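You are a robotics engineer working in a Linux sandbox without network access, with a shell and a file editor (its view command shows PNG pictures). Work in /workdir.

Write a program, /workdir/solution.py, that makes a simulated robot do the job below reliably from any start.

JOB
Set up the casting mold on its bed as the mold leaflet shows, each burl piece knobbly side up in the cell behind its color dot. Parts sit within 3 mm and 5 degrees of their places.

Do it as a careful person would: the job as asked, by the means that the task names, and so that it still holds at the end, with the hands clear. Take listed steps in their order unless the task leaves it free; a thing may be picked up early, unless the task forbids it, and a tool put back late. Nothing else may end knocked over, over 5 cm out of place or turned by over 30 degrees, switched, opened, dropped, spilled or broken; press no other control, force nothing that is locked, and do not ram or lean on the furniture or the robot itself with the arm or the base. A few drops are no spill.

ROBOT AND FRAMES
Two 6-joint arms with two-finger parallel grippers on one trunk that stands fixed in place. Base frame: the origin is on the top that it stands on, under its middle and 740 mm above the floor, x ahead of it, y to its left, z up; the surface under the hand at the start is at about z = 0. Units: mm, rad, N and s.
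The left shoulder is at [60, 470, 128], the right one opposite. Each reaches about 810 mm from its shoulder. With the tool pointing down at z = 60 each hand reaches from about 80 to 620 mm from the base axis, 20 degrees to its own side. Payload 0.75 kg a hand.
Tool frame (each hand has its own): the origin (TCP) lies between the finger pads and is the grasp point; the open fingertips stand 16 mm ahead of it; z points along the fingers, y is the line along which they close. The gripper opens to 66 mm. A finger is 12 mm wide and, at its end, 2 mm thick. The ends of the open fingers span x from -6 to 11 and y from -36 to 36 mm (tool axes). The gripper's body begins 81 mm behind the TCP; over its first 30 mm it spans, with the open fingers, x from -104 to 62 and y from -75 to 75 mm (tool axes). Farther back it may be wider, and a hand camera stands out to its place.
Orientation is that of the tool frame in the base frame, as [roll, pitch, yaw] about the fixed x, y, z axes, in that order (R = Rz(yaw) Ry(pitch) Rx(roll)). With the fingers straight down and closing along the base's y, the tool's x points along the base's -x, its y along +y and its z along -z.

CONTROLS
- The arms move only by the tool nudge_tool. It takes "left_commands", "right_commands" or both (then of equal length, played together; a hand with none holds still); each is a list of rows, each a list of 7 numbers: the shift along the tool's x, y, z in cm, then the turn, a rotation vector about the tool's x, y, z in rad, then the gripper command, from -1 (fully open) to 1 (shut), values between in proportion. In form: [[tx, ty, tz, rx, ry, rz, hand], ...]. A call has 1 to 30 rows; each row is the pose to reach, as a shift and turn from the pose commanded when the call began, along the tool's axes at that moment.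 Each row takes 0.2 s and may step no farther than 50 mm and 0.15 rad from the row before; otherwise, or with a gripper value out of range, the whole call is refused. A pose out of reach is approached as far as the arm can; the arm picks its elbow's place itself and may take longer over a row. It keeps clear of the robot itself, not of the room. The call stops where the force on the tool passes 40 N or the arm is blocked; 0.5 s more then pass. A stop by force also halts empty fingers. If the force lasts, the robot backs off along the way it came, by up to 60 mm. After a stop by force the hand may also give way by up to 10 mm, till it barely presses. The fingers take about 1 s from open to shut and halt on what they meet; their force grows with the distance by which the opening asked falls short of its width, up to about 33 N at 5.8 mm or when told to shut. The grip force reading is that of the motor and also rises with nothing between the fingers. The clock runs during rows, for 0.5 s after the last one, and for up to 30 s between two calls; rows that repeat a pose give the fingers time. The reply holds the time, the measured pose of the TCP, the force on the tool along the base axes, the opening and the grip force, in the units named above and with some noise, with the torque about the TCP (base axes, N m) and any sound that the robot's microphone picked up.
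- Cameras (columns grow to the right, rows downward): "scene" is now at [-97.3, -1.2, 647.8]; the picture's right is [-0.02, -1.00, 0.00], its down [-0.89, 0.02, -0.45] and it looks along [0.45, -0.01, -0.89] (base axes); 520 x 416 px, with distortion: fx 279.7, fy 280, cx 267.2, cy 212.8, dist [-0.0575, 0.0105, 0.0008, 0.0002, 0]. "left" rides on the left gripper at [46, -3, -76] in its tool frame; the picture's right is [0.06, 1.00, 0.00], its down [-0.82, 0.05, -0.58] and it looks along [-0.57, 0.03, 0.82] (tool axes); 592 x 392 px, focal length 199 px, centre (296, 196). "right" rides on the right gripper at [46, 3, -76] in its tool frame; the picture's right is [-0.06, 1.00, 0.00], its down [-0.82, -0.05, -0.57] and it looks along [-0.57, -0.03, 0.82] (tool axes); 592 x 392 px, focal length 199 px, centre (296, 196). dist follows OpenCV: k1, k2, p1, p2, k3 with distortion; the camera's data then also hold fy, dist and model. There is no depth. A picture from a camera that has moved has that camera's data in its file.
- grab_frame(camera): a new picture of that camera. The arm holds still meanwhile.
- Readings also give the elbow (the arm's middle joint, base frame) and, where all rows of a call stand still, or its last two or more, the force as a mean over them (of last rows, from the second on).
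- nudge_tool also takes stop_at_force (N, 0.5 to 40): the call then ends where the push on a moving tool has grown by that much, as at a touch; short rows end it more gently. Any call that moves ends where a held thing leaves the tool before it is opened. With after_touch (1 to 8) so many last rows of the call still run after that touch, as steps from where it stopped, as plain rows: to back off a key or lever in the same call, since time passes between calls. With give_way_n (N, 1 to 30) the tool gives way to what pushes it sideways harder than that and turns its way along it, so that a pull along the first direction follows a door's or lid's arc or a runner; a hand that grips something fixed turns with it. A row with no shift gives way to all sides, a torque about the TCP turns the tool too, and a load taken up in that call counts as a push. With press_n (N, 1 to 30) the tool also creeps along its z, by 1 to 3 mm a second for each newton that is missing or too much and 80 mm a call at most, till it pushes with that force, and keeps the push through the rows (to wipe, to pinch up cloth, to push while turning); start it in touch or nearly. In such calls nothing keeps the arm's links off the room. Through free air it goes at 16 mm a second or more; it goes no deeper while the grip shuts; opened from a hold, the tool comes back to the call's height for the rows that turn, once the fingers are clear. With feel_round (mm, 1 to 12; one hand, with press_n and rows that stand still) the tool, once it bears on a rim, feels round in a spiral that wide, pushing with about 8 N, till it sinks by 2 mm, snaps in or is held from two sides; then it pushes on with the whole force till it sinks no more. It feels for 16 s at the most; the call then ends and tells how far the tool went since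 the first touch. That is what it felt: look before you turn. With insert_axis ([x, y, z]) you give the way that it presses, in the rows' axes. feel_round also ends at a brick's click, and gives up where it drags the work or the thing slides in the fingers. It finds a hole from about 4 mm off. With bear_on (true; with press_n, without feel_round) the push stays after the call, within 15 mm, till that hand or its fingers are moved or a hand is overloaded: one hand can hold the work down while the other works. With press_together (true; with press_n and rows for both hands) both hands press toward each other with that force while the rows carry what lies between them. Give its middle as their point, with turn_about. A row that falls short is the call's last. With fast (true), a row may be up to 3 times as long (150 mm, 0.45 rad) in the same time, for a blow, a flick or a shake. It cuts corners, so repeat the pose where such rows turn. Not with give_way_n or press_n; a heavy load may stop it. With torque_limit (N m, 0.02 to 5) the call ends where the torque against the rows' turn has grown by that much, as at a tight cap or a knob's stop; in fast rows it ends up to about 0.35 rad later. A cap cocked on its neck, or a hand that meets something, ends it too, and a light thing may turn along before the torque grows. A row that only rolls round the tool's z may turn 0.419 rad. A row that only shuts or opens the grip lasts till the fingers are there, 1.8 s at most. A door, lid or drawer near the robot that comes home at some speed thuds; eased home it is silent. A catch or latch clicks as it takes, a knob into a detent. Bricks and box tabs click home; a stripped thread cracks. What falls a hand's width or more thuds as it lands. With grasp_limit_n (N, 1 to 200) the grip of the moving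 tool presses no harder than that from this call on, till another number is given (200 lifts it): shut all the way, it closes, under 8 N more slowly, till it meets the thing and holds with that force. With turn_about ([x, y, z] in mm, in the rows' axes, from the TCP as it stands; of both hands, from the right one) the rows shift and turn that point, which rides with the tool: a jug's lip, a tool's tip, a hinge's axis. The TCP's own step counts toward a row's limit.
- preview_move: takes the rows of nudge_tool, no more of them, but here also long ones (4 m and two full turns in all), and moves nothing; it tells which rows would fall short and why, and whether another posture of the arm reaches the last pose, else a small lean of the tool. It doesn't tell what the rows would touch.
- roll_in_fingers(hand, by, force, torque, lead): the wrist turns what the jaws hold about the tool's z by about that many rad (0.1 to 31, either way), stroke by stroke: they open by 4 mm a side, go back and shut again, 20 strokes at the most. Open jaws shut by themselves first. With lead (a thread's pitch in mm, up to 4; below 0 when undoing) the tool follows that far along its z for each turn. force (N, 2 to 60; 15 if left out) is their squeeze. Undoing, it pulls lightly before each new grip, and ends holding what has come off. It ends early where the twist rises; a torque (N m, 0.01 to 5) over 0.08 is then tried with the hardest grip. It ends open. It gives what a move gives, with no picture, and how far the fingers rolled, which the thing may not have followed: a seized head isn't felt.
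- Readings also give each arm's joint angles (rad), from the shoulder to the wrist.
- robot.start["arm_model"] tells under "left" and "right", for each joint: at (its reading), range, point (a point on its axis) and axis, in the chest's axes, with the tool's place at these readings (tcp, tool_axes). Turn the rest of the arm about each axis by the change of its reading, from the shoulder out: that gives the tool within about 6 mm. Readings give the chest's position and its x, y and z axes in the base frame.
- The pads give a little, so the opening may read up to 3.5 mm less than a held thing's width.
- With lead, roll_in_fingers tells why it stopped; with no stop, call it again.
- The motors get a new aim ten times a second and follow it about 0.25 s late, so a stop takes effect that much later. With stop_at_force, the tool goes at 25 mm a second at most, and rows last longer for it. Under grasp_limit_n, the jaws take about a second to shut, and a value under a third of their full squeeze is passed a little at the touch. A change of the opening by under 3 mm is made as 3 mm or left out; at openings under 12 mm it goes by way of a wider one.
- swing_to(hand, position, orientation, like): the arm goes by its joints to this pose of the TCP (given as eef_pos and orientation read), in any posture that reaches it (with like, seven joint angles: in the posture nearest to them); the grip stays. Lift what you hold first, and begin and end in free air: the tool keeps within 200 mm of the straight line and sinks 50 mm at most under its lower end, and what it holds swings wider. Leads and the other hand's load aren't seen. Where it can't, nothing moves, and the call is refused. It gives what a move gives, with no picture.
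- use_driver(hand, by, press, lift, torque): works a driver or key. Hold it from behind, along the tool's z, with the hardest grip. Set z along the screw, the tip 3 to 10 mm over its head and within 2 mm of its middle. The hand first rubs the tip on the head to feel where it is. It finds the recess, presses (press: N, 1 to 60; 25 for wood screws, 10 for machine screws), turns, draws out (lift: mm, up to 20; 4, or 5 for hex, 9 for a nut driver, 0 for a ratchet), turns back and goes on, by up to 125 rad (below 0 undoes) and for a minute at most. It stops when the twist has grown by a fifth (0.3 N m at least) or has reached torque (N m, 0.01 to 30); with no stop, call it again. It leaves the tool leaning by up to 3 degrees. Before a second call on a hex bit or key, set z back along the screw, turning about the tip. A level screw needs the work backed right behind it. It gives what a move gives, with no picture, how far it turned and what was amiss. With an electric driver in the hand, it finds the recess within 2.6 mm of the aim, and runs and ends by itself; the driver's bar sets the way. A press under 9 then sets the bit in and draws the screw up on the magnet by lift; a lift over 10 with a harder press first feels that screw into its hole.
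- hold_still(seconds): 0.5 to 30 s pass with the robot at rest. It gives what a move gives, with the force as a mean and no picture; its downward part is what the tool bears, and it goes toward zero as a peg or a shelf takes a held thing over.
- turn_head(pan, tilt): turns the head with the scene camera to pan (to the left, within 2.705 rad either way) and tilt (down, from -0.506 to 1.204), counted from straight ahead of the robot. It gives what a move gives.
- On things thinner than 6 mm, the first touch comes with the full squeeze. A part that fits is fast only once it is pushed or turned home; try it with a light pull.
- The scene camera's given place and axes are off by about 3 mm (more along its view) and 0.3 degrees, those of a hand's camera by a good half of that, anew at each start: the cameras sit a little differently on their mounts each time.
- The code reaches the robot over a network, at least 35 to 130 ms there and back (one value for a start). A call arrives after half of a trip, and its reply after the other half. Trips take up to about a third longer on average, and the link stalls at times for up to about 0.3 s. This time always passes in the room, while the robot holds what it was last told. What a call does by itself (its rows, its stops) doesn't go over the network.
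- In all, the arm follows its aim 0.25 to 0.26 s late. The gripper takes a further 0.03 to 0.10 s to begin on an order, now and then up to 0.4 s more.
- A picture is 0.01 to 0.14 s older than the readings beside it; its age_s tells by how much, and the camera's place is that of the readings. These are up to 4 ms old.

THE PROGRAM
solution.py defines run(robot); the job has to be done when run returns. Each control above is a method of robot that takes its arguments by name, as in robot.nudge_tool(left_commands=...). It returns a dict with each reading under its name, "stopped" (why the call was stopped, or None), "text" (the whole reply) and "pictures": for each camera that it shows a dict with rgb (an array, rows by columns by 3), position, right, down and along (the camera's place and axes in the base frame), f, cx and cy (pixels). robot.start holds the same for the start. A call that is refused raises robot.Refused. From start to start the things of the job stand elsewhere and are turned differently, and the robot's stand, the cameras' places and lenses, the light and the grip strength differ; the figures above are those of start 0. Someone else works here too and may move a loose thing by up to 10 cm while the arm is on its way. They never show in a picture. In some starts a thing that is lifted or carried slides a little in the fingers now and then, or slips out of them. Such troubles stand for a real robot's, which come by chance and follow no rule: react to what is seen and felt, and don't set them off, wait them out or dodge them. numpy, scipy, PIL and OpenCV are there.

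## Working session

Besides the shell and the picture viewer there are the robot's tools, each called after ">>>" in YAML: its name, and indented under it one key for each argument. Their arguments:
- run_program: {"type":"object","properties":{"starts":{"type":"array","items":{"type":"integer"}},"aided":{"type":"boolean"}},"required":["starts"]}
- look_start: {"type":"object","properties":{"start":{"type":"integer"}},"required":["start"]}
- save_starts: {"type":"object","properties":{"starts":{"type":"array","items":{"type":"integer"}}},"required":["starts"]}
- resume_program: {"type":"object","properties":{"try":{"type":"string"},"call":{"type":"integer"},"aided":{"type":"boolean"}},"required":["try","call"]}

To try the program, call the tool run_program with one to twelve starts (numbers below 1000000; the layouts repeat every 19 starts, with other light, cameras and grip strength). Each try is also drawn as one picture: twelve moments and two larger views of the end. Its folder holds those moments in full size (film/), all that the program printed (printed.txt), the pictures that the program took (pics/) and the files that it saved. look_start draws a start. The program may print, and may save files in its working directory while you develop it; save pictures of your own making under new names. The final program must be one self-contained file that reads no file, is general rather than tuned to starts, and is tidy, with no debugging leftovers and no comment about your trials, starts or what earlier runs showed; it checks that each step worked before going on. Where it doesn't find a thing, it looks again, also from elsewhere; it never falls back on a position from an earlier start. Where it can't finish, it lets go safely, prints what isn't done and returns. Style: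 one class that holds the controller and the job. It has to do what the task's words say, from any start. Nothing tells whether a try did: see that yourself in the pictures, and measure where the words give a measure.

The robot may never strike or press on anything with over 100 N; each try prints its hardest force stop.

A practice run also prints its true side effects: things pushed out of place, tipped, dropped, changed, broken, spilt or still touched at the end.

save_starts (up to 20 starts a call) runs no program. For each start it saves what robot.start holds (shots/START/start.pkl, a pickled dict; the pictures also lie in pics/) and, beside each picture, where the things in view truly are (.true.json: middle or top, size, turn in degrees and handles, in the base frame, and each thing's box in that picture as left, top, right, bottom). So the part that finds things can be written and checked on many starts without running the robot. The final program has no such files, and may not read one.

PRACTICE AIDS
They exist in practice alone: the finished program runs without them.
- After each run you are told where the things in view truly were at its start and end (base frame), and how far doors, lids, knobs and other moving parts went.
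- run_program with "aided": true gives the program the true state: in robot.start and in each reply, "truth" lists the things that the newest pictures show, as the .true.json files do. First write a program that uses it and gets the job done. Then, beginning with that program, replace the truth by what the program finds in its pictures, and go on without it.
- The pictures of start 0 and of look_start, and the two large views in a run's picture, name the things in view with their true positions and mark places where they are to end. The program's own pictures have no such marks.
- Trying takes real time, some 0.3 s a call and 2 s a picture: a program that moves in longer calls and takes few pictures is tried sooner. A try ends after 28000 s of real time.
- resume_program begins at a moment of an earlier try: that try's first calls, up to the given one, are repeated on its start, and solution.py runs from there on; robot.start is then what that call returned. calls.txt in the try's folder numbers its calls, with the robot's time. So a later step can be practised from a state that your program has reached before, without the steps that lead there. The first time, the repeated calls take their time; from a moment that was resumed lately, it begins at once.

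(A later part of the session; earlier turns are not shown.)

```bash
cd /workdir && cat build.sh && wc -l src/*.py hooks.py && sed -n 1,420p src/c_job.py
```

```text
#!/bin/bash
cd /workdir; cat src/a_vision.py src/b_arm.py src/c_job.py > mold.py
if [ "$1" = final ]; then cp mold.py solution.py; else (echo "import os; os.environ['OPENBLAS_NUM_THREADS']='1'"; cat mold.py hooks.py $1) > solution.py; fi
python -c "import solution" && wc -l mold.py
  526 src/a_vision.py
   88 src/b_arm.py
 1208 src/c_job.py
  127 hooks.py
 1949 total


# ------------------------------------------------------------------ the job

STAGES = ('wall', 'divider', 'burl', 'yoke')
LEAN = .17  # by how much a part is leant as it enters its seat
CELL_REACH = 13  # how deep the fingers may go between the walls, which yield a little
CELL_OPENING = 3.2  # and by how much they open there
TOUCH, PRESS = 2.5, 7  # the pushes (N) that tell a touch and that bring a part home
MOST_SPLAY = 3.5  # by how much the walls' tops may part
HOME = {'wall': 1.6, 'divider': 4, 'yoke': 2.1}  # how high a part may read when it is home
MOST_TILT = .3  # how far the hand follows the tilt of a fallen part
SHOVE = 60  # how far a part is pushed that the fingers cannot get round
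TURNS_AS_MM = np.array([1, 1, 1, 200, 200, 200])  # weighs a twist
PATIENCE = 24  # after so many troubles the job is given up

# How far below its top a standing part is gripped, and at which places along it, the best first.
GRIPS = {'wall': (26, (0, -38, 38, -68, 68)), 'divider': (21, (5,)), 'burl': (11, (0,)),
         'yoke': (13, (12, -14, 38, -38))}
GRIP_LEANS = np.radians((0, 10, 20, 30, 42, -12, -24, -38))


def alike(shape, frame):
    """The poses of an upright shape that look the same as this one."""
    return [frame] if shape is WALL else [frame, frame @ turn(z=PI)]


def place_in(seat, part):
    """The seat's pose, turned the way that the part is."""
    return min(alike(part.shape, seat.pose), key=lambda goal: np.abs(goal - part.pose).sum())


def filled(seats):
    return [seat for seat in seats if seat.part]


def slides_at(seat, goal):
    """The seat's ways to slide in, along the x and y of a part at this pose."""
    return (seat.slides @ goal[:3, :2]).round()


def leaning(shape, slide):
    """The turn that dips the edge of a part that leads as it slides this way."""
    return turn(-LEAN * slide[1], 2 * slide[0] / shape.size[0])


class Trouble(Exception):
    """A step did not work."""


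SETBACKS = Trouble, ValueError, cv2.error  # the last two come of pictures that make no sense


class MoldSetter:
    """The controller of both arms, and the job that they do."""

    def __init__(self, robot):
        self.robot = robot
        self.arms = [self.make_arm(name) for name in HANDS]
        self.note(robot.start)
        self.bed = None
        self.seats = []
        self.parts = [Record(shape=shape, pose=None, guesses=[], eye=None, seat=None)
                      for shape in (WALL, WALL, *[DIVIDER] * 4, *BURLS.values(), YOKE, YOKE)]
        self.leaflets = []
        self.scene = None
        self.decoys = []
        self.failed_picks = []
        self.troubles = 0

    # -------------------------------------------------------------- moving

    def make_arm(self, name):
        start = self.robot.start
        reading = self.read_pose(start, name)
        shoulder = np.add(start['arm_model'][name]['point'][1], start['chest position'])
        return Record(name=name, shoulder=shoulder, command=reading, reading=reading,
                      errors=np.zeros(len(ARM_SIGMAS)), spread=np.diag(ARM_SIGMAS ** 2),
                      last_look=reading, lag=np.array([0, -.012, -.005, 0, 0, 0]),
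                      heading=np.zeros(6), grip=-1.0, held=None, hold=None, width=0,
                      drags=[2], parked=False, learnt=False)

    @staticmethod
    def read_pose(reply, name):
        rotation = Rotation.from_euler('xyz', reply[name + '_orientation']).as_matrix()
        return pose(reply[name + '_eef_pos'], rotation)

    def note(self, reply):
        for arm in self.arms:
            arm.reading = self.read_pose(reply, arm.name)
            arm.tool = true_tool(arm, arm.reading)
            arm.gap = reply[arm.name + '_finger_gap']
            arm.push = reply[arm.name + '_wrist_force'][2]
            if arm.held:
                arm.held.pose = arm.tool @ arm.hold

    def play(self, arm, commands):
        """Send the tool's command through these poses."""
        path = [arm.command]
        for command in commands:
            start, step = path[-1], offset(command, path[-1])
            count = int(max(np.linalg.norm(step[:3]) / 48, np.linalg.norm(step[3:]) / .145)) + 1
            path += [motion(step * (k + 1) / count, start[:3, 3]) @ start for k in range(count)]
        steps = [offset(inverse(arm.command) @ command, np.eye(4)) for command in path[1:31]]
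        rows = [[*(step[:3] / 10).tolist(), *step[3:].tolist(), arm.grip] for step in steps]
        try:
            reply = self.robot.nudge_tool(**{arm.name + '_commands': rows})
        except self.robot.Refused as refusal:
            raise Trouble(f'a move was refused: {refusal}')
        arm.command = arm.command @ motion(steps[-1])
        self.note(reply)
        if reply['stopped']:
            arm.command, arm.heading = arm.reading, np.zeros(6)
            raise Trouble(f'the {arm.name} arm stopped: {reply["stopped"]}')
        if 'out of reach' in reply['text']:
            arm.command = tool_pose(arm.shoulder, joint_angles(arm.shoulder, arm.reading) + arm.lag)
        if arm.held and arm.gap < arm.width - 4:
            raise Trouble(f'the {arm.held.shape.kind} has slipped out')
        if path[31:]:
            self.play(arm, path[31:])

    @staticmethod
    def path(arm, start, goal, stride):
        """Poses along a straight line, with the wrist turning as its joints allow."""
        first, last = (joint_angles(arm.shoulder, end) for end in (start, goal))
        way = goal[:3, 3] - start[:3, 3]
        count = int(max(np.linalg.norm(way) / stride, np.abs(last - first).max() / .12)) + 1
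        return [pose(start[:3, 3] + share * way,
                     tool_pose(arm.shoulder, first + share * (last - first))[:3, :3])
                for share in np.arange(1, count + 1) / count]

    def go(self, arm, goal, stride=30):
        """Move the tool through free air, allowing for the joints' sag and friction."""
        commands, previous = [], joint_angles(arm.shoulder, arm.reading)
        for waypoint in self.path(arm, arm.reading, reading_for(arm, goal), stride):
            angles = joint_angles(arm.shoulder, waypoint)
            moving = np.abs(angles - previous) > .12 * FRICTION_LAG + 3e-4
            arm.heading = np.where(moving, np.sign(angles - previous), arm.heading)
            commands.append(tool_pose(arm.shoulder, angles + arm.lag + FRICTION_LAG * arm.heading))
            previous = angles
        arm.parked = False
        self.play(arm, commands)
        behind = joint_angles(arm.shoulder, arm.command) - joint_angles(arm.shoulder, arm.reading)
        arm.lag = np.clip(behind - FRICTION_LAG * arm.heading, -.07, .07)

    def creep(self, arm, *twists, pivot=(0, 0, 0)):
        """Add small twists to the command, one after the other, gently."""
        now, commands = joint_angles(arm.shoulder, arm.reading), []
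        angles = joint_angles(arm.shoulder, arm.command)
        for twist in twists:
            goal = reading_for(arm, motion(twist, pivot) @ arm.tool)
            change = joint_angles(arm.shoulder, goal) - now
            count = 3 + int(np.abs(change).max() / .02)
            commands += [tool_pose(arm.shoulder, angles + change * (k + 1) / count)
                         for k in range(count)]
            angles = angles + change
        self.play(arm, commands + commands[-1:] * 2)

    def reach(self, arm, goal, within=1.5, tries=5, stride=30):
        """Go to a pose in free air and correct till the tool is there."""
        for _ in range(tries):
            self.go(arm, goal, stride)
            miss = offset(goal, arm.tool)
            if np.linalg.norm(miss * (1, 1, .6, 100, 100, 100)) < within:
                return
        if np.linalg.norm(miss[:3]) > within + 4:
            raise Trouble(f'the {arm.name} arm does not get to its goal')

    @staticmethod
    def outline(arm):
        """Points on the hand and on what it holds, in the tool's frame."""
        held = [carry(arm.hold, arm.held.shape.corners)] if arm.held else []
        return np.vstack([hand_points(arm.gap), *held])

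    def lowest(self, arm, tool):
        return carry(tool, self.outline(arm))[:, 2].min()

    def rise(self, arm):
        """Straight up, till everything on the table is passed over."""
        missing = TRAVEL_HEIGHT - self.lowest(arm, arm.tool)
        if missing > 12:
            self.go(arm, raised(arm.tool, missing), stride=12)

    def cross(self, arm, goal):
        """Up and across to a pose, or to over it, by a way that keeps off the leaflets."""
        self.rise(arm)
        goal = raised(goal, max(TRAVEL_HEIGHT - self.lowest(arm, goal), 0))
        points = self.outline(arm)
        enough = min(30, *(self.room(carry(end, points)) - 3 for end in (arm.tool, goal)))
        direct = self.path(arm, arm.tool, goal, 20)
        routes = [[goal]] + [[shift(x) @ direct[int(share * len(direct))], goal]
                             for x in (-40, 40, -80, 80, -120, -160) for share in (.5, .25, .75)]

        def room_along(route):
            return min(enough, *(self.room(carry(tool, points))
                                 for start, end in zip([arm.tool] + route, route)
                                 for tool in self.path(arm, start, end, 20)))
        if room_along(routes[0]) < enough:
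            routes = [max(routes, key=room_along)]
        for waypoint in routes[0]:
            self.go(arm, waypoint)

    def travel(self, arm, goal, within=3):
        """Up, across and down to a pose, with the other arm out of the way."""
        for other in self.arms:
            if other is not arm and not other.held:
                self.park(other)
        across = offset(goal, arm.tool)
        if np.hypot(*across[:2]) > 12 or np.linalg.norm(across[3:]) > .2:
            self.cross(arm, goal)
        self.reach(arm, goal, within, stride=15)

    def park(self, arm):
        if not arm.parked:
            self.cross(arm, shift(240, 500 * np.sign(arm.shoulder[1]), 170) @ DOWN)
            arm.parked = True

    def set_gap(self, arm, gap):
        grip = float(np.clip(1 - gap / (FULL_GAP / 2), -1, 1))
        if abs(grip - arm.grip) > .01:
            arm.grip = grip
            self.play(arm, [arm.command] * 2)

    # -------------------------------------------------------------- seeing

    def bodies(self):
        return [self.bed] + [part for part in self.parts if part.pose is not None]

    def floor_at(self, spots):
        """The height of what a thing would stand on at these spots."""
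        local = np.abs(carry(inverse(self.bed.pose), spots) - BED.middle)
        return np.where((local[:, :2] < BED.size[:2] / 2).all(1), BED_TOP, 0)

    def on_bed(self, shape, frame):
        """Whether any of a shape at this pose is over the bed."""
        return self.floor_at(carry(frame, shape.points)).any()

    def seat_near(self, part):
        """The seat that a part is in or nearly in, or None."""
        near = (seat for seat in self.seats if seat.shape is part.shape and not seat.part
                and np.linalg.norm(offset(part.pose, seat.pose)[:3]) < 8)
        return part.seat or next(near, None)

    def scene_view(self, pan=0):
        self.robot.turn_head(pan=pan, tilt=1.05)
        return make_view(self.robot.grab_frame(camera='scene')['pictures']['scene'])

    def survey(self):
        """Find the bed, the leaflets and the loose parts with the scene camera.

        It sees little of what is in the mold, so parts that are at their seats keep their poses.
        """
        for arm in self.arms:
            self.park(arm)
        self.scene = self.scene_view()
        self.scene.wood = cv2.dilate(cv2.erode(hue_map(self.scene, WOOD), np.ones((7, 7))), np.ones((9, 9)))
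        self.leaflets = find_leaflets(self.scene)[1]
        for pan in (0, .3, -.3):
            found = find_bed(self.scene_view(pan) if pan else self.scene)
            if found or self.bed:
                break
        else:
            raise Trouble('the bed is not in sight')
        if not self.bed or found and np.abs(offset(found.pose, self.bed.pose) * TURNS_AS_MM).max() > 12:
            self.set_bed(found)
        for part in self.parts:
            if part.pose is not None and not self.seat_near(part):
                part.pose = None
        self.spot_missing(self.scene, least=.3)

    def set_bed(self, bed):
        """Begin anew with the bed where it is now; what is seated on it has moved along."""
        seats = self.make_seats(bed)
        for old, new in zip(self.seats, seats):
            if old.part:
                old.part.pose = bed.pose @ inverse(self.bed.pose) @ old.part.pose
                new.part, old.part.seat = old.part, new
        self.bed, self.seats = bed, seats
        for arm in self.arms:
            arm.learnt = False

    def spot_missing(self, view, least):
        """Look for the parts whose places are not known, in what nothing else explains."""
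        taken = find_leaflets(view)[0] | (view.clear < .5)
        for x, y, radius, _ in BED.dots:
            (dot,), (depth,) = project(view, carry(self.bed.pose, [(x, y, BED_TOP)]))
            cv2.circle(taken, np.int32(dot.clip(-5e3, 5e3).round()).tolist(),
                       int(radius * view.focal[0] / max(depth, 50)), 1, -1)
        for part in self.missing():
            paint = paint_map(view, part.shape.colour) * (1 - taken)
            for body in self.decoys + self.bodies():
                if (body.shape.colour == part.shape.colour).all():
                    paint *= 1 - cv2.dilate(silhouette(view, body), np.ones((3, 3)))
            self.spot(part, view, paint, least)

    def spot(self, part, view, paint, least):
        """Find a loose part roughly by its top, with a guess for each way that it may rest there.

        A find counts if at least this share of the part's edges is in the picture.
        """
        shape = part.shape
        wood = cv2.blur(hue_map(view, WOOD), (17, 17)) * (shape is DIVIDER)
        prior = spread((5, 5, .01, 1e-4, 1e-4, 4 / shape.size[0]))

        def floor(spots):
            on_holder = sample(wood, project(view, spots * (1, 1, 0))[0][None])[0] > .2
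            return np.maximum(self.floor_at(spots), HOLDER_FLOOR * on_holder)

        def matches(among):
            found = [search_top(view, paint, among, shape, rest, floor)
                     for rest in (UPRIGHT, LYING, ON_END)[:2 + (shape.kind == 'burl')]]
            return sorted(found, key=lambda match: -match.score - .15 * stands(match.pose))
        for _ in range(3):
            seeds = seeds_in(view, paint)
            best = matches(seeds)[0] if len(seeds) else None
            if not best or best.score < .2:
                return
            spots = at_height(view, seeds, 30)
            near = np.linalg.norm(spots - spots[best.seed], axis=1) < 25
            fits = [self.fit_part(view, part, match.pose, prior) for match in matches(seeds[near])]
            if max(fit.share for fit in fits) > least:
                part.pose, part.guesses = fits[0].pose, [fit.pose for fit in fits]
                part.eye = view.camera[:3, 3]
                return
            paint = paint * (1 - silhouette(view, Record(shape=shape, pose=best.pose)))

    @staticmethod
    def make_seats(bed):
        """The places of the parts in the leaflet's order, each with its depth and its ways to slide in.

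        Walls slide outward, which leaves the dividers the most room.
        """
        def seat(name, shape, x, y, z, yaw, depth, slides=((1, 0), (-1, 0))):
            return Record(name=name, shape=shape, part=None, depth=depth,
                          slides=slides @ bed.pose[:3, :2].T,
                          pose=bed.pose @ shift(x, y, z) @ turn(z=yaw))
        top = GROOVE_FLOOR + WALL_HEIGHT
        notch = GROOVE_FLOOR + NOTCH_FLOOR
        walls = [seat(f'{name} wall', WALL, 0, side * WALL_Y, GROOVE_FLOOR, yaw,
                      BED_TOP - GROOVE_FLOOR, [(1, side)])
                 for name, side, yaw in (('near', -1, 0), ('far', 1, PI))]
        dividers = [seat(f'divider {k + 1}', DIVIDER, x, 0, BED_TOP, PI / 2, top - BED_TOP)
                    for k, x in enumerate(SLOT_X)]
        burls = [seat(f'{dye} burl piece', BURLS[dye], x, 0, BED_TOP, PI / 2, top - BED_TOP, [(0, 0)])
                 for x, _, _, dye in bed.shape.dots]
        yokes = [seat(f'{name} yoke', YOKE, x, 0, notch - YOKE_LEG, PI / 2, top - notch)
                 for name, x in (('left', -NOTCH_X), ('right', NOTCH_X))]
        return walls + dividers + burls + yokes

    def look(self, arm):
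        """Take a picture with a hand's camera, and calibrate the arm on the mold in it."""
        view = make_view(self.robot.grab_frame(camera=arm.name)['pictures'][arm.name])
        mask_fingers(view, arm.gap)
        kept = np.exp(-np.linalg.norm(offset(arm.reading, arm.last_look) * TURNS_AS_MM)
                      / 150 - .02)
        arm.last_look = arm.reading
        arm.errors[LOCAL] *= kept
        arm.spread[LOCAL] *= kept
        arm.spread[:, LOCAL] *= kept
        arm.spread[LOCAL, LOCAL] += np.diag(ARM_SIGMAS[LOCAL] ** 2) * (1 - kept ** 2)
        self.place_camera(arm, view)
        view.agreement = self.calibrate(arm, view)
        return view

    @staticmethod
    def place_camera(arm, view):
        view.camera = true_camera(arm, arm.reading)
        arm.tool = true_tool(arm, arm.reading)
        if arm.held:
            arm.held.pose = arm.tool @ arm.hold

    def calibrate(self, arm, view):
        """Update the arm's errors from the bed and the seated parts, as a Kalman filter does."""
        nudges = np.diag(ARM_SIGMAS * .01)
        gain = np.array([offset(true_camera(arm, arm.reading, arm.errors + nudge), view.camera)
                         for nudge in nudges]).T / np.diag(nudges)
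        prior = gain @ arm.spread @ gain.T
        fixed = [self.bed] + [p for p in self.parts if p.seat and p.shape.kind in ('wall', 'divider')]
        fit = align(view, fixed, self.bodies(), view.camera[:3, 3], prior, noise=1)
        if fit.matched < 50 or fit.share < .5:
            return 0
        blend = arm.spread @ gain.T @ np.linalg.inv(prior)
        arm.errors = arm.errors - blend @ fit.twist
        arm.spread = arm.spread - blend @ (prior - fit.spread) @ blend.T
        self.place_camera(arm, view)
        return fit.share

    def fit_part(self, view, part, guess, prior, pivot=None, blind=False):
        """The pose near the guess at which the part fits the picture best."""
        trial = Record(shape=part.shape, pose=guess)
        if part.shape.kind == 'burl':
            view = stencil(view, part.shape)
        pivot = carry(guess, part.shape.middle) if pivot is None else pivot
        others = [body for body in self.bodies() if body is not part]
        fit = align(view, [trial], [trial] + others, pivot, prior, blind=blind)
        fit.pose = motion(fit.twist, pivot) @ guess
        return fit

    def fit_twice(self, view, part, guess, priors, lowest=-np.inf, **options):
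        """Fit with a tight prior and with a wide one, which counts only if it is clearly better."""
        tight, wide = (self.fit_part(view, part, guess, prior, **options) for prior in priors)
        better = wide.matched > 1.08 * tight.matched + 3 and wide.share > tight.share + .04
        return wide if better and wide.pose[2, 3] > lowest else tight

    def measure_held(self, arm, view):
        """Update the held part's pose in the tool. It can slide down and swing between the pads."""
        part = arm.held
        view = Record(**{**vars(view), 'clear': np.ones_like(view.clear)})
        level = np.cross(arm.tool[:3, 1], (0, 0, 1))
        level /= np.linalg.norm(level)
        pads = pose(rotation=np.c_[level, arm.tool[:3, 1], np.cross(level, arm.tool[:3, 1])])
        swing = .006 if part.shape.kind == 'burl' else .06
        priors = (spread((.5, .2, .4, .002, .006, .003), pads),
                  spread((1.5, .2, 5, .002, swing, .003), pads))
        fit = self.fit_twice(view, part, part.pose, priors, pivot=arm.tool[:3, 3],
                             blind=part.shape.kind in ('divider', 'yoke'))
        if fit.share > .3:
            part.pose, arm.hold = fit.pose, inverse(arm.tool) @ fit.pose
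        return fit.share > .3
```

```bash
cd /workdir && sed -n 420,900p src/c_job.py
```

```text
    def suppositions(self, part):
        """Ever wilder sets of poses that a loose part may have, each with the sigmas to fit by."""
        shape, guesses = part.shape, part.guesses or [part.pose]
        level = []
        for guess in guesses:
            rolls = (0,) if shape is DIVIDER else range(4) if abs(guess[2, 0]) > .7 else (0, 2)
            level += [guess @ about_middle(shape, turn(x=roll * PI / 2) @ turn(z=yaw))
                      for roll in rolls for yaw in ((0, PI) if shape is WALL else (0,))]
        yaw = 7 / shape.size[0]
        yield level, (6, 6, .2, .003, .003, yaw)
        sightline = part.eye - part.pose[:3, 3]
        lifts = [pose(sightline * height / sightline[2])
                 for height in ((0, 12, 28, 40) if self.on_bed(shape, part.pose) else (0, 12))]
        yield [lift @ guess for guess in level for lift in lifts], (7, 7, 5, .1, .1, yaw)
        yield ([lift @ guess @ about_middle(shape, turn(x=roll)) for guess in guesses
                for lift in lifts[::2] for roll in (-1, -.5, .5, 1)], (9, 9, 7, .15, .15, yaw))

    def identify(self, view, part):
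        """Measure how a loose part rests, starting from its guesses. True if it is in the picture."""
        def merit(fit):
            return fit.cover * (1 - .1 * (fit.pose[2, 2] < -.7)) - fit.extent / 2
        best = None
        good, poor = (.65, .4) if part.shape.kind == 'burl' else (.8, .5)
        for guesses, sigmas in self.suppositions(part):
            fit = max((self.fit_part(view, part, guess, spread(sigmas)) for guess in guesses), key=merit)
            if best is None or merit(fit) > max(merit(best), 0) + .1 * best.cover + 4:
                best = fit
            if best.share > good and best.matched > 60:
                break
        if best.share < poor or best.matched < 15:
            return False
        part.pose, part.guesses = best.pose, []
        if (part.shape is DIVIDER and part.pose[2, 2] < 0
                or part.shape.kind == 'burl' and is_reversed(view, part, self.bodies())):
            part.pose = part.pose @ about_middle(part.shape, turn(x=PI))
        return True

    # -------------------------------------------------------------- planning

    @staticmethod
    def grasps(shape, rest, shared):
        """Ways to hold a resting part from above: the tool's pose in its frame, the width, a cost.

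        A shared grasp leaves room for the other hand.
        """
        depth, places = GRIPS[shape.kind]
        placed = resting(shape, rest)
        ends = carry(placed, shape.boxes[0].T if shape is YOKE else shape.corners)
        size = np.ptp(ends, axis=0)
        tips = inverse(placed) @ shift(*ends.mean(0)[:2], ends[:, 2].max() - min(depth, size[2] - 2.5))
        grasps = []
        for quarter in range(4):
            length, width = np.roll(size[:2], quarter)
            if width > (50 if shared else 60):
                continue
            aside = min(.28 * length, 26)
            for lean, place in product(GRIP_LEANS, (aside, -aside) if shared else places):
                tool = (tips @ turn(z=quarter * PI / 2) @ shift(x=-place) @ turn(y=-lean)
                        @ DOWN @ shift(z=-FINGERTIP))
                cost = ((12 if lean < 0 else 5) * abs(lean) + 200 * max(abs(lean) - .53, 0)
                        + (0 if shared else abs(place - places[0]) ** 3 / 8000))
                grasps.append(Record(tool=tool, width=width, opening=min(width + 24, FULL_GAP),
                                     cost=cost, shared=shared))
        return grasps

    def grasps_for(self, part):
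        """The grasps for a part as it rests. One that lies flat is to be handed over."""
        rest = rest_of(part.pose)
        return self.grasps(part.shape, rest, shared=rest is not UPRIGHT and tilt_of(part.pose) < MOST_TILT)

    @staticmethod
    def grasping(part, grasp):
        """The tool's pose for a grasp. It follows the part's tilt only so far."""
        tool = part.pose @ grasp.tool
        axis = np.cross(part.pose[:3, :3] @ rest_of(part.pose)[2, :3], (0, 0, 1))
        righting = axis * max(tilt_of(part.pose) - MOST_TILT, 0) / (np.linalg.norm(axis) + 1e-9)
        return motion(np.r_[0, 0, 0, righting], carry(tool, (0, 0, FINGERTIP / 2))) @ tool

    def strain(self, arm, tool):
        """The cost of working at this pose and of hovering over it."""
        cost = 0
        for each in (tool, raised(tool, 75)):
            angles = joint_angles(arm.shoulder, each)
            stretch = np.linalg.norm(wrist_of(arm.shoulder, each))
            if stretch > 588 or (angles < JOINT_LOW).any() or (angles > JOINT_HIGH).any():
                return np.inf
            cost += max(stretch - 500, 0) ** 2 / 800 + max(280 - stretch, 0) ** 2 / 400
        return cost

    def room(self, points):
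        """The least distance from these points to the camera's pole, the arms' feet and the leaflets."""
        least = np.hypot(points[:, 0], points[:, 1]).min() - 35
        for arm in self.arms:
            apart = np.linalg.norm((points - arm.shoulder)[:, :2], axis=1)
            least = min(least, (apart - np.maximum(105 - points[:, 2] / 4, 70)).min())
        for first, last in self.leaflets:
            length = np.linalg.norm(last - first)
            along = (last - first) / length
            ahead = np.array([-along[1], along[0]]) * np.sign(-along[1])
            before = .33 * points[:, 2] - (points[:, :2] - first) @ ahead
            beside = np.abs((points[:, :2] - (first + last) / 2) @ along) - length / 2
            least = min(least, np.maximum(before, beside).min())
        return least

    def crowding(self, tool, gap, part):
        """The cost of how near the hand comes to other things at this pose."""
        points = carry(tool, hand_points(gap))
        low = points[points[:, 2] < max(90, points[:, 2].min() + 1)]
        near = min([distances(low, body).min() for body in self.bodies() if body is not part
                    and np.linalg.norm(body.pose[:3, 3] - tool[:3, 3]) < 230] + [low[:, 2].min()])
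        room = self.room(points)
        if near < 0 or room < 0:
            return np.inf
        spots = project(self.scene, low * (1, 1, 0) + (0, 0, HOLDER_TOP / 2))[0]
        on_holder = (sample(self.scene.wood, spots[None])[0] * (low[:, 2] < HOLDER_TOP)).max()
        return 60 / (near + 2) + max(35 - room, 0) ** 2 / 30 + 10 * max(8 - room, 0) + 60 * on_holder

    def costs(self, part, tools, gaps):
        """For each arm, the cost of working on the part at each of these poses and openings."""
        costs = np.array([[self.strain(arm, tool) for tool in tools] for arm in self.arms])
        for k in np.flatnonzero(np.isfinite(costs).any(0)):
            costs[:, k] += self.crowding(tools[k], gaps[k], part)
        return costs

    def pick_costs(self, part, grasps, frame):
        """A trouble may have come from the grasp, so after troubles others get their chance."""
        chance = np.random.default_rng(self.troubles).uniform(0, min(2 * self.troubles, 12), len(grasps))
        tools = [self.grasping(Record(pose=frame), grasp) for grasp in grasps]
        own = [grasp.cost + 50 * np.linalg.norm((tool - frame @ grasp.tool)[:3, 1])
               for grasp, tool in zip(grasps, tools)]
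        return chance + own + self.costs(part, tools, [grasp.opening for grasp in grasps])

    def put_costs(self, part, grasps, frame):
        return self.costs(part, [frame @ grasp.tool for grasp in grasps], [grasp.width for grasp in grasps])

    def seat_costs(self, part, grasps, seat, goal):
        costs = self.put_costs(part, grasps, raised(goal, 12 * (seat.shape.kind == 'burl')))
        entering = [[min(self.strain(arm, goal @ leaning(seat.shape, slide) @ grasp.tool)
                         for slide in slides_at(seat, goal)) for grasp in grasps] for arm in self.arms]
        return costs + np.minimum(entering, 100) / 3

    def cheapest(self, plans, grasps):
        """Of plans that are given as costs, part, seat and goal, the best one, with its arm and grasp."""
        costs, part, seat, goal = min(plans, key=lambda plan: plan[0].min())
        hand, index = np.unravel_index(costs.argmin(), costs.shape)
        return Record(arm=self.arms[hand], grasp=grasps[index], part=part, seat=seat, goal=goal,
                      cost=costs.min())

    def plan(self, parts, seats):
        """The cheapest way to bring one of these parts to one of these seats, or nearer to it.

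        A plan without a goal only lifts the part, to right it or to put it aside.
        """
        standing = [part for part in parts if stands(part.pose)]
        if not (standing and seats):
            part = parts[self.troubles % len(parts)]
            grasps = self.grasps_for(part)
            return self.cheapest([(self.pick_costs(part, grasps, part.pose), part, None, None)], grasps)
        grasps = self.grasps(seats[0].shape, UPRIGHT, shared=False)
        picks = [(self.pick_costs(part, grasps, part.pose), part) for part in standing]
        handiest_pick, handiest = min(picks, key=lambda item: item[0].min())
        puts = [(self.seat_costs(handiest, grasps, seat, goal), seat, goal)
                for seat in seats for goal in alike(seat.shape, seat.pose)]
        plans = [(pick + put, part, seat, goal) for pick, part in picks for put, seat, goal in puts]
        if min(costs.min() for costs, *_ in plans) > 70:
            best_put = np.min([put for put, *_ in puts], axis=0)
            for spot in self.free_spots(handiest, UPRIGHT, 24):
                costs = handiest_pick + self.put_costs(handiest, grasps, spot)
                if np.isfinite(costs.min()):
                    onward = (self.pick_costs(handiest, grasps, spot) + best_put).min()
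                    plans.append((costs + onward + 10, handiest, None, spot))
        return self.cheapest(plans, grasps)

    def footprint(self, part, frame):
        """Points of the table under and round a part at this pose, and the share of bare mat there."""
        rest = rest_of(frame)
        half = extent(part.shape, rest) / 2 + 14
        patch = [(x, y, 0) for x in np.linspace(-half[0], half[0], 13)
                 for y in np.linspace(-half[1], half[1], 7)]
        points = carry(frame @ pose(part.shape.middle) @ inverse(rest), patch) * (1, 1, 0)
        colours = sample(self.scene.image, project(self.scene, points)[0][None])[0]
        return points, np.mean(np.linalg.norm(hue(colours) - hue(MAT), axis=1) < .2)

    def free_spots(self, part, rest, count):
        """Poses for the resting part on bare mat, first those that both arms reach best."""
        others = [body for body in self.bodies() if body is not part]
        draws = np.random.default_rng(self.troubles).uniform((90, -350, 0), (480, 350, 2 * PI), (2000, 3))
        spots = []
        for x, y, yaw in sorted(draws, key=lambda draw: np.hypot(draw[0] - 60, 470 + abs(draw[1]))):
            spot = shift(x, y) @ turn(z=yaw) @ resting(part.shape, rest)
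            points, bare = self.footprint(part, spot)
            if (bare > .93 and self.room(points) > 35
                    and all(distances(points + (0, 0, 5), body).min() > 0 for body in others)):
                spots.append(spot)
            if len(spots) == count:
                break
        return spots

    def meeting(self, giver, taker):
        """The best pose of the held part for a hand-over, and the grasp of the hand that takes it.

        The hands meet in a V, and the taking one comes from what is to be the part's top.
        """
        part, side = giver.held, np.sign(giver.shoulder[1])
        giving = inverse(giver.hold)
        choices = [(np.inf, None, None)]
        for grasp in self.grasps(part.shape, UPRIGHT if abs(giving[2, 2]) < .7 else LYING, shared=True):
            hands = ((giver, giving, hand_points(giver.gap)), (taker, grasp.tool, hand_points(FULL_GAP)))
            apart = cdist(*(carry(tool, points) for _, tool, points in hands)).min()
            if apart < 8:
                continue
            axes = Rotation.align_vectors([(0, -side, -1), (0, side, -1)],
                                          [giving[:3, 2], grasp.tool[:3, 2]])[0].as_matrix()
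            for x, y, yaw in product((190, 250, 310), (-170, 0, 170), (-.5, 0, .5)):
                frame = shift(x, y, 150) @ turn(z=yaw) @ pose(-axes @ part.shape.middle, axes)
                cost = 200 / apart + grasp.cost + 4 * abs(yaw) + 5 * self.on_bed(part.shape, frame)
                cost += sum(self.strain(arm, frame @ tool) + self.crowding(frame @ tool, FULL_GAP, part)
                            for arm, tool, _ in hands)
                choices.append((cost, frame, grasp))
        _, frame, grasp = min(choices, key=lambda choice: choice[0])
        if grasp is None:
            raise Trouble(f'there is no way to hand the {part.shape.kind} over')
        return frame, grasp

    # -------------------------------------------------------------- handling

    def viewpoint(self, arm, x, y, z, yaw, lean):
        """A pose over the bed, on the arm's side of it, drawn back till the arm has room."""
        side = np.sign(arm.shoulder[1])
        tool = (pose(self.bed.pose[:3, 3] + (x, side * y, z)) @ turn(z=side * np.radians(yaw))
                @ turn(y=-np.radians(lean)) @ DOWN)
        for _ in range(40):
            if self.room(carry(tool, hand_points(FULL_GAP))) < 35 and tool[0, 3] > 150:
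                tool = shift(x=-6) @ tool
            elif np.linalg.norm(wrist_of(arm.shoulder, tool)) > 555:
                tool = shift(y=6 * side) @ tool
        return tool

    def learn_arm(self, arm):
        """Calibrate an arm on views of the bed from several poses."""
        views = [(-30, 120, 200, 0, 0), (0, 110, 130, -70, 15), (-50, 40, 130, 0, 0),
                 (-30, 70, 150, 50, 0), (-60, 20, 170, 0, 15)]
        self.set_gap(arm, FULL_GAP)
        for first in range(3):
            arm.errors, arm.spread = np.zeros(len(ARM_SIGMAS)), np.diag(ARM_SIGMAS ** 2)
            shares = []
            for spot in np.roll(views, first, axis=0):
                self.travel(arm, self.viewpoint(arm, *spot), within=15)
                shares.append(self.look(arm).agreement)
            if sorted(shares)[1] > .55:
                arm.learnt = True
                return
        raise Trouble(f'the {arm.name} camera does not see the bed')

    def look_from(self, arm, goal, within):
        self.travel(arm, goal, within)
        self.set_gap(arm, FULL_GAP)
        return self.look(arm)

    def search(self):
        """Look for missing parts from elsewhere: with the hands, and with the head turned.

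        What is not seen anywhere may be hidden in the mold.
        """
        def views():
            for aside in (0, 200, 330):
                for arm in self.arms:
                    yield self.look_from(arm, self.viewpoint(arm, -20, aside, 170 + aside / 8, 0, 0), 15)
                    self.park(arm)
                    if not aside:
                        yield self.scene_view(.45 * np.sign(arm.shoulder[1]))
        for view in views():
            self.spot_missing(view, least=.55)
            if not self.missing():
                return
        decoys, self.decoys = self.decoys, []
        if not (all(self.on_bed(decoy.shape, decoy.pose) for decoy in decoys) and self.take_apart()):
            raise Trouble(f'a {self.missing()[0].shape.kind} is not in sight')

    def lose(self, part, why):
        """Forget where a part is, and pass over that place when it is next looked for."""
        self.decoys.append(Record(shape=part.shape, pose=part.pose))
        part.pose = None
        raise Trouble(why)

    def inspect(self, plan):
        """Hover over the plan's part and measure it, from two places if need be. Gives the arm."""
        arm, part = plan.arm, plan.part
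        hover = raised(self.grasping(part, plan.grasp), 55)
        if not np.isfinite(plan.cost):
            arm = min(self.arms, key=lambda arm: np.linalg.norm(arm.shoulder - part.pose[:3, 3]))
            x, y, _ = part.pose[:3, 3] - self.bed.pose[:3, 3]
            hover = self.viewpoint(arm, x - 30, y * np.sign(arm.shoulder[1]), 110, 0, 0)
        if not (self.identify(self.look_from(arm, hover, 5), part)
                or self.identify(self.look_from(arm, self.beside(arm, hover), 5), part)):
            self.lose(part, f'the {part.shape.kind} is not where it was seen')
        return arm

    def beside(self, arm, tool):
        """A pose a little higher and to the roomier side, for a slanting view."""
        def ease(side):
            return min(self.room(carry(side, hand_points(FULL_GAP))), 40) - self.strain(arm, side)
        return max((raised(tool @ shift(y=y), 15) for y in (-40, 40)), key=ease)

    def take(self, arm, part, grasp):
        """Lower the fingers round the part, shut them and lift it. Gives the grasp as it is made."""
        before = self.grasping(part, grasp)
        above = carry(part.pose, part.shape.corners)[:, 2].max() - carry(before, (0, 0, FINGERTIP))[2] + 10
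        found = self.identify(self.look_from(arm, raised(before, above + 8), 3), part)
        if not stands(part.pose):
            grasp = min(self.grasps_for(part),
                        key=lambda each: np.abs(offset(self.grasping(part, each), before) * TURNS_AS_MM).sum())
        goal = self.grasping(part, grasp)
        if not found or np.linalg.norm(offset(goal, before)[3:]) > .3:
            raise Trouble(f'the {part.shape.kind} is not as it was seen')
        self.set_gap(arm, grasp.opening)
        self.reach(arm, raised(goal, above + 4), within=2.5)
        if not self.descend(arm, np.eye(4), goal, 0, stride=4):
            if offset(arm.tool, goal)[2] > (above - 10) / 2:
                raise Trouble(f'the fingers met something at the {part.shape.kind}')
            self.creep(arm, (0, 0, self.load(arm) / 3, 0, 0, 0))
        self.grip(arm, part, part.pose, grasp)
        if self.on_bed(part.shape, part.pose):
            self.withdraw(arm, GROOVE_FLOOR + WALL_HEIGHT)
        self.go(arm, raised(arm.tool, 14), stride=4)
        self.rise(arm)
        return grasp

    def grip(self, arm, part, frame, grasp):
        """Shut the fingers on the part at this pose. A tilted part may wedge at any width."""
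        self.set_gap(arm, 0)
        if abs(arm.gap + 1 - grasp.width) > 4 and (arm.gap < 5 or tilt_of(frame) < MOST_TILT):
            raise Trouble(f'the fingers missed the {part.shape.kind}')
        # The pads centre and square the part; it keeps its place in their plane.
        planned = inverse(grasp.tool)
        slip = offset(inverse(arm.tool) @ frame, planned) * (1, 0, 1, 0, 1, 0)
        arm.held, arm.hold, arm.width = part, motion(slip, planned[:3, 3]) @ planned, arm.gap

    def shove(self, part):
        """Push a part along its length to a better place, with shut fingers. False without room."""
        rest = rest_of(part.pose)
        grasps = self.grasps(part.shape, rest, shared=True)
        length, _, height = extent(part.shape, rest)
        along = (part.pose @ inverse(rest))[:3, 0]
        tips = middle_of(part) + (0, 0, max(height / 2 - 10, 2.5 - height / 2))
        choices = []
        for way in (0, PI):
            heading = turn(z=np.arctan2(along[1], along[0]) + way)
            landing = pose(SHOVE * heading[:3, 0]) @ part.pose
            gain = 100 * self.footprint(part, landing)[1] - self.pick_costs(part, grasps, landing).min()
            for arm, facing in product(self.arms, (0, PI)):
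                ends = [pose(tips) @ heading @ shift(x - length / 2) @ turn(z=facing) @ DOWN
                        @ shift(z=-FINGERTIP) for x in (-16, SHOVE - 6)]
                cost = sum(self.strain(arm, tool) + self.crowding(tool, 0, part) for tool in ends)
                choices.append((cost - gain, arm, *ends))
        cost, arm, start, end = min(choices, key=lambda choice: choice[0])
        if not np.isfinite(cost):
            return False
        self.travel(arm, raised(start, 30))
        self.set_gap(arm, 0)
        if not self.descend(arm, np.eye(4), start, 0, stride=3):
            raise Trouble(f'the fingers met something at the {part.shape.kind}')
        for waypoint in self.path(arm, start, end, 12):
            self.go(arm, waypoint, stride=4)
        place = middle_of(part)
        self.survey()
        for other in self.bodies():
            if other.shape is part.shape and np.linalg.norm(middle_of(other) - place) < 12:
                self.lose(other, f'the {part.shape.kind} does not slide')
        return True

    def back_off(self, arm, gap):
        """Open the fingers and draw them back along their length."""
        arm.held = None
        self.set_gap(arm, gap)
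        self.go(arm, arm.tool @ shift(z=-50), stride=6)

    def hand_over(self, giver):
        """Pass a fallen part to the other hand, which then holds it a quarter turn more upright."""
        part = giver.held
        taker, = (arm for arm in self.arms if arm is not giver)
        frame, grasp = self.meeting(giver, taker)
        self.travel(giver, frame @ inverse(giver.hold), within=6)
        frame = part.pose
        for back, doubt in ((70, 1), (45, .5)):
            view = self.look_from(taker, frame @ grasp.tool @ shift(z=-back), 4)
            fit = self.fit_part(view, part, frame, spread(doubt * np.array([5, 5, 5, .05, .05, .05])))
            if fit.share < .35:
                raise Trouble(f'the {part.shape.kind} is not seen in the other hand')
            frame = fit.pose
        self.reach(taker, frame @ grasp.tool @ shift(z=-35), within=3)
        self.reach(taker, frame @ grasp.tool, within=3, tries=2, stride=6)
        self.grip(taker, part, frame, grasp)
        self.back_off(giver, FULL_GAP)
        return taker

    def put_aside(self, arm):
        """Set the held part on a free spot, in the way that it rests best under the hand."""
        part = arm.held
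        spots = self.free_spots(part, rest_of(DOWN @ arm.hold), 80)
        costs = [self.strain(arm, spot @ inverse(arm.hold)) + rank / 8
                 + self.crowding(raised(spot, 4) @ inverse(arm.hold), arm.gap + 14, part)
                 for rank, spot in enumerate(spots)]
        if not np.isfinite(costs).any():
            raise Trouble(f'there is no free spot for the {part.shape.kind}')
        self.stand_down(arm, spots[np.argmin(costs)])

    def set_down_here(self, arm):
        """As a last resort, lower what is held till it bears on whatever is under it."""
        if arm.held:
            self.descend(arm, np.eye(4), raised(arm.tool, -self.lowest(arm, arm.tool)), 0, stride=4)
            self.let_go(arm, 14)

    def let_go(self, arm, margin):
        """Open the fingers a little and draw them straight up."""
        arm.held = None
        self.set_gap(arm, min(arm.gap + margin, FULL_GAP))
        track = arm.tool
        self.go(arm, raised(track, 18), stride=4)
        self.go(arm, raised(track, 45), stride=8)

    def steer(self, arm, hold, goal, sink):
        """One step of a frame that rides on the tool: sideways toward the goal, and down."""
        now = arm.tool @ hold
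        error = offset(goal, now)
        step = .7 * error * (np.abs(error) > (.3, .3, 0, .008, .008, .003))
        step[2] = -sink
        self.creep(arm, step, pivot=now[:3, 3])

    @staticmethod
    def load(arm):
        """How much harder the arm pushes down than it takes to sink through free air."""
        return arm.push - np.median(arm.drags[-7:])

    def descend(self, arm, hold, goal, height, stride=2):
        """Steer a frame on the tool down to a height over the goal. False if it meets something."""
        for _ in range(50):
            left = offset(arm.tool @ hold, goal)[2] - height
            if left < .6:
                return True
            if self.load(arm) > PRESS:
                break
            before = arm.tool[2, 3]
            self.steer(arm, hold, goal, min(left, stride))
            if before - arm.tool[2, 3] > .6 * stride:
                arm.drags.append(arm.push)
        return False

    def settle(self, arm, force):
        """Lower the held part the last bit, till it bears on something with this force."""
        for _ in range(14):
            if self.load(arm) < force:
                self.creep(arm, (0, 0, -1, 0, 0, 0))

    def aim(self, seat, goal):
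        """Where a part has to go, given where the walls stand in their grooves."""
        if seat.shape is WALL:
            return goal @ shift(y=-.5)
        walls = [wall.part.pose for wall in self.seats[:2]]
        x = carry(inverse(self.bed.pose), goal[:3, 3])[0]
        near, far = carry(walls[0], (x, 0, 44)), carry(walls[1], (-x, 0, 44))
        across = carry(inverse(goal), far)[:2] - carry(inverse(goal), near)[:2]
        middle = np.r_[(near + far)[:2] / 2, goal[2, 3]]
        return pose(middle, goal[:3, :3]) @ turn(z=np.arctan(across[1] / across[0]))

    def measure_walls(self, view):
        for seat in filled(self.seats[:2]):
            prior = spread((.3, .3, .15, .004, .001, .002), seat.pose)
            fit = self.fit_part(view, seat.part, seat.part.pose, prior)
            if fit.matched > 40 and fit.share > .5:
                seat.part.pose = fit.pose

    def splay(self, view):
        """By how much the tops of the two walls are pushed apart."""
        total = 0
        for seat in filled(self.seats[:2]):
            priors = [spread((.3, .3, .15, tilt, .001, .002), seat.pose) for tilt in (.004, .06)]
            fit = self.fit_twice(view, seat.part, seat.part.pose, priors, pivot=seat.pose[:3, 3])
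            total -= carry(inverse(seat.part.pose) @ fit.pose, (0, 0, WALL_HEIGHT))[1]
        return total
```

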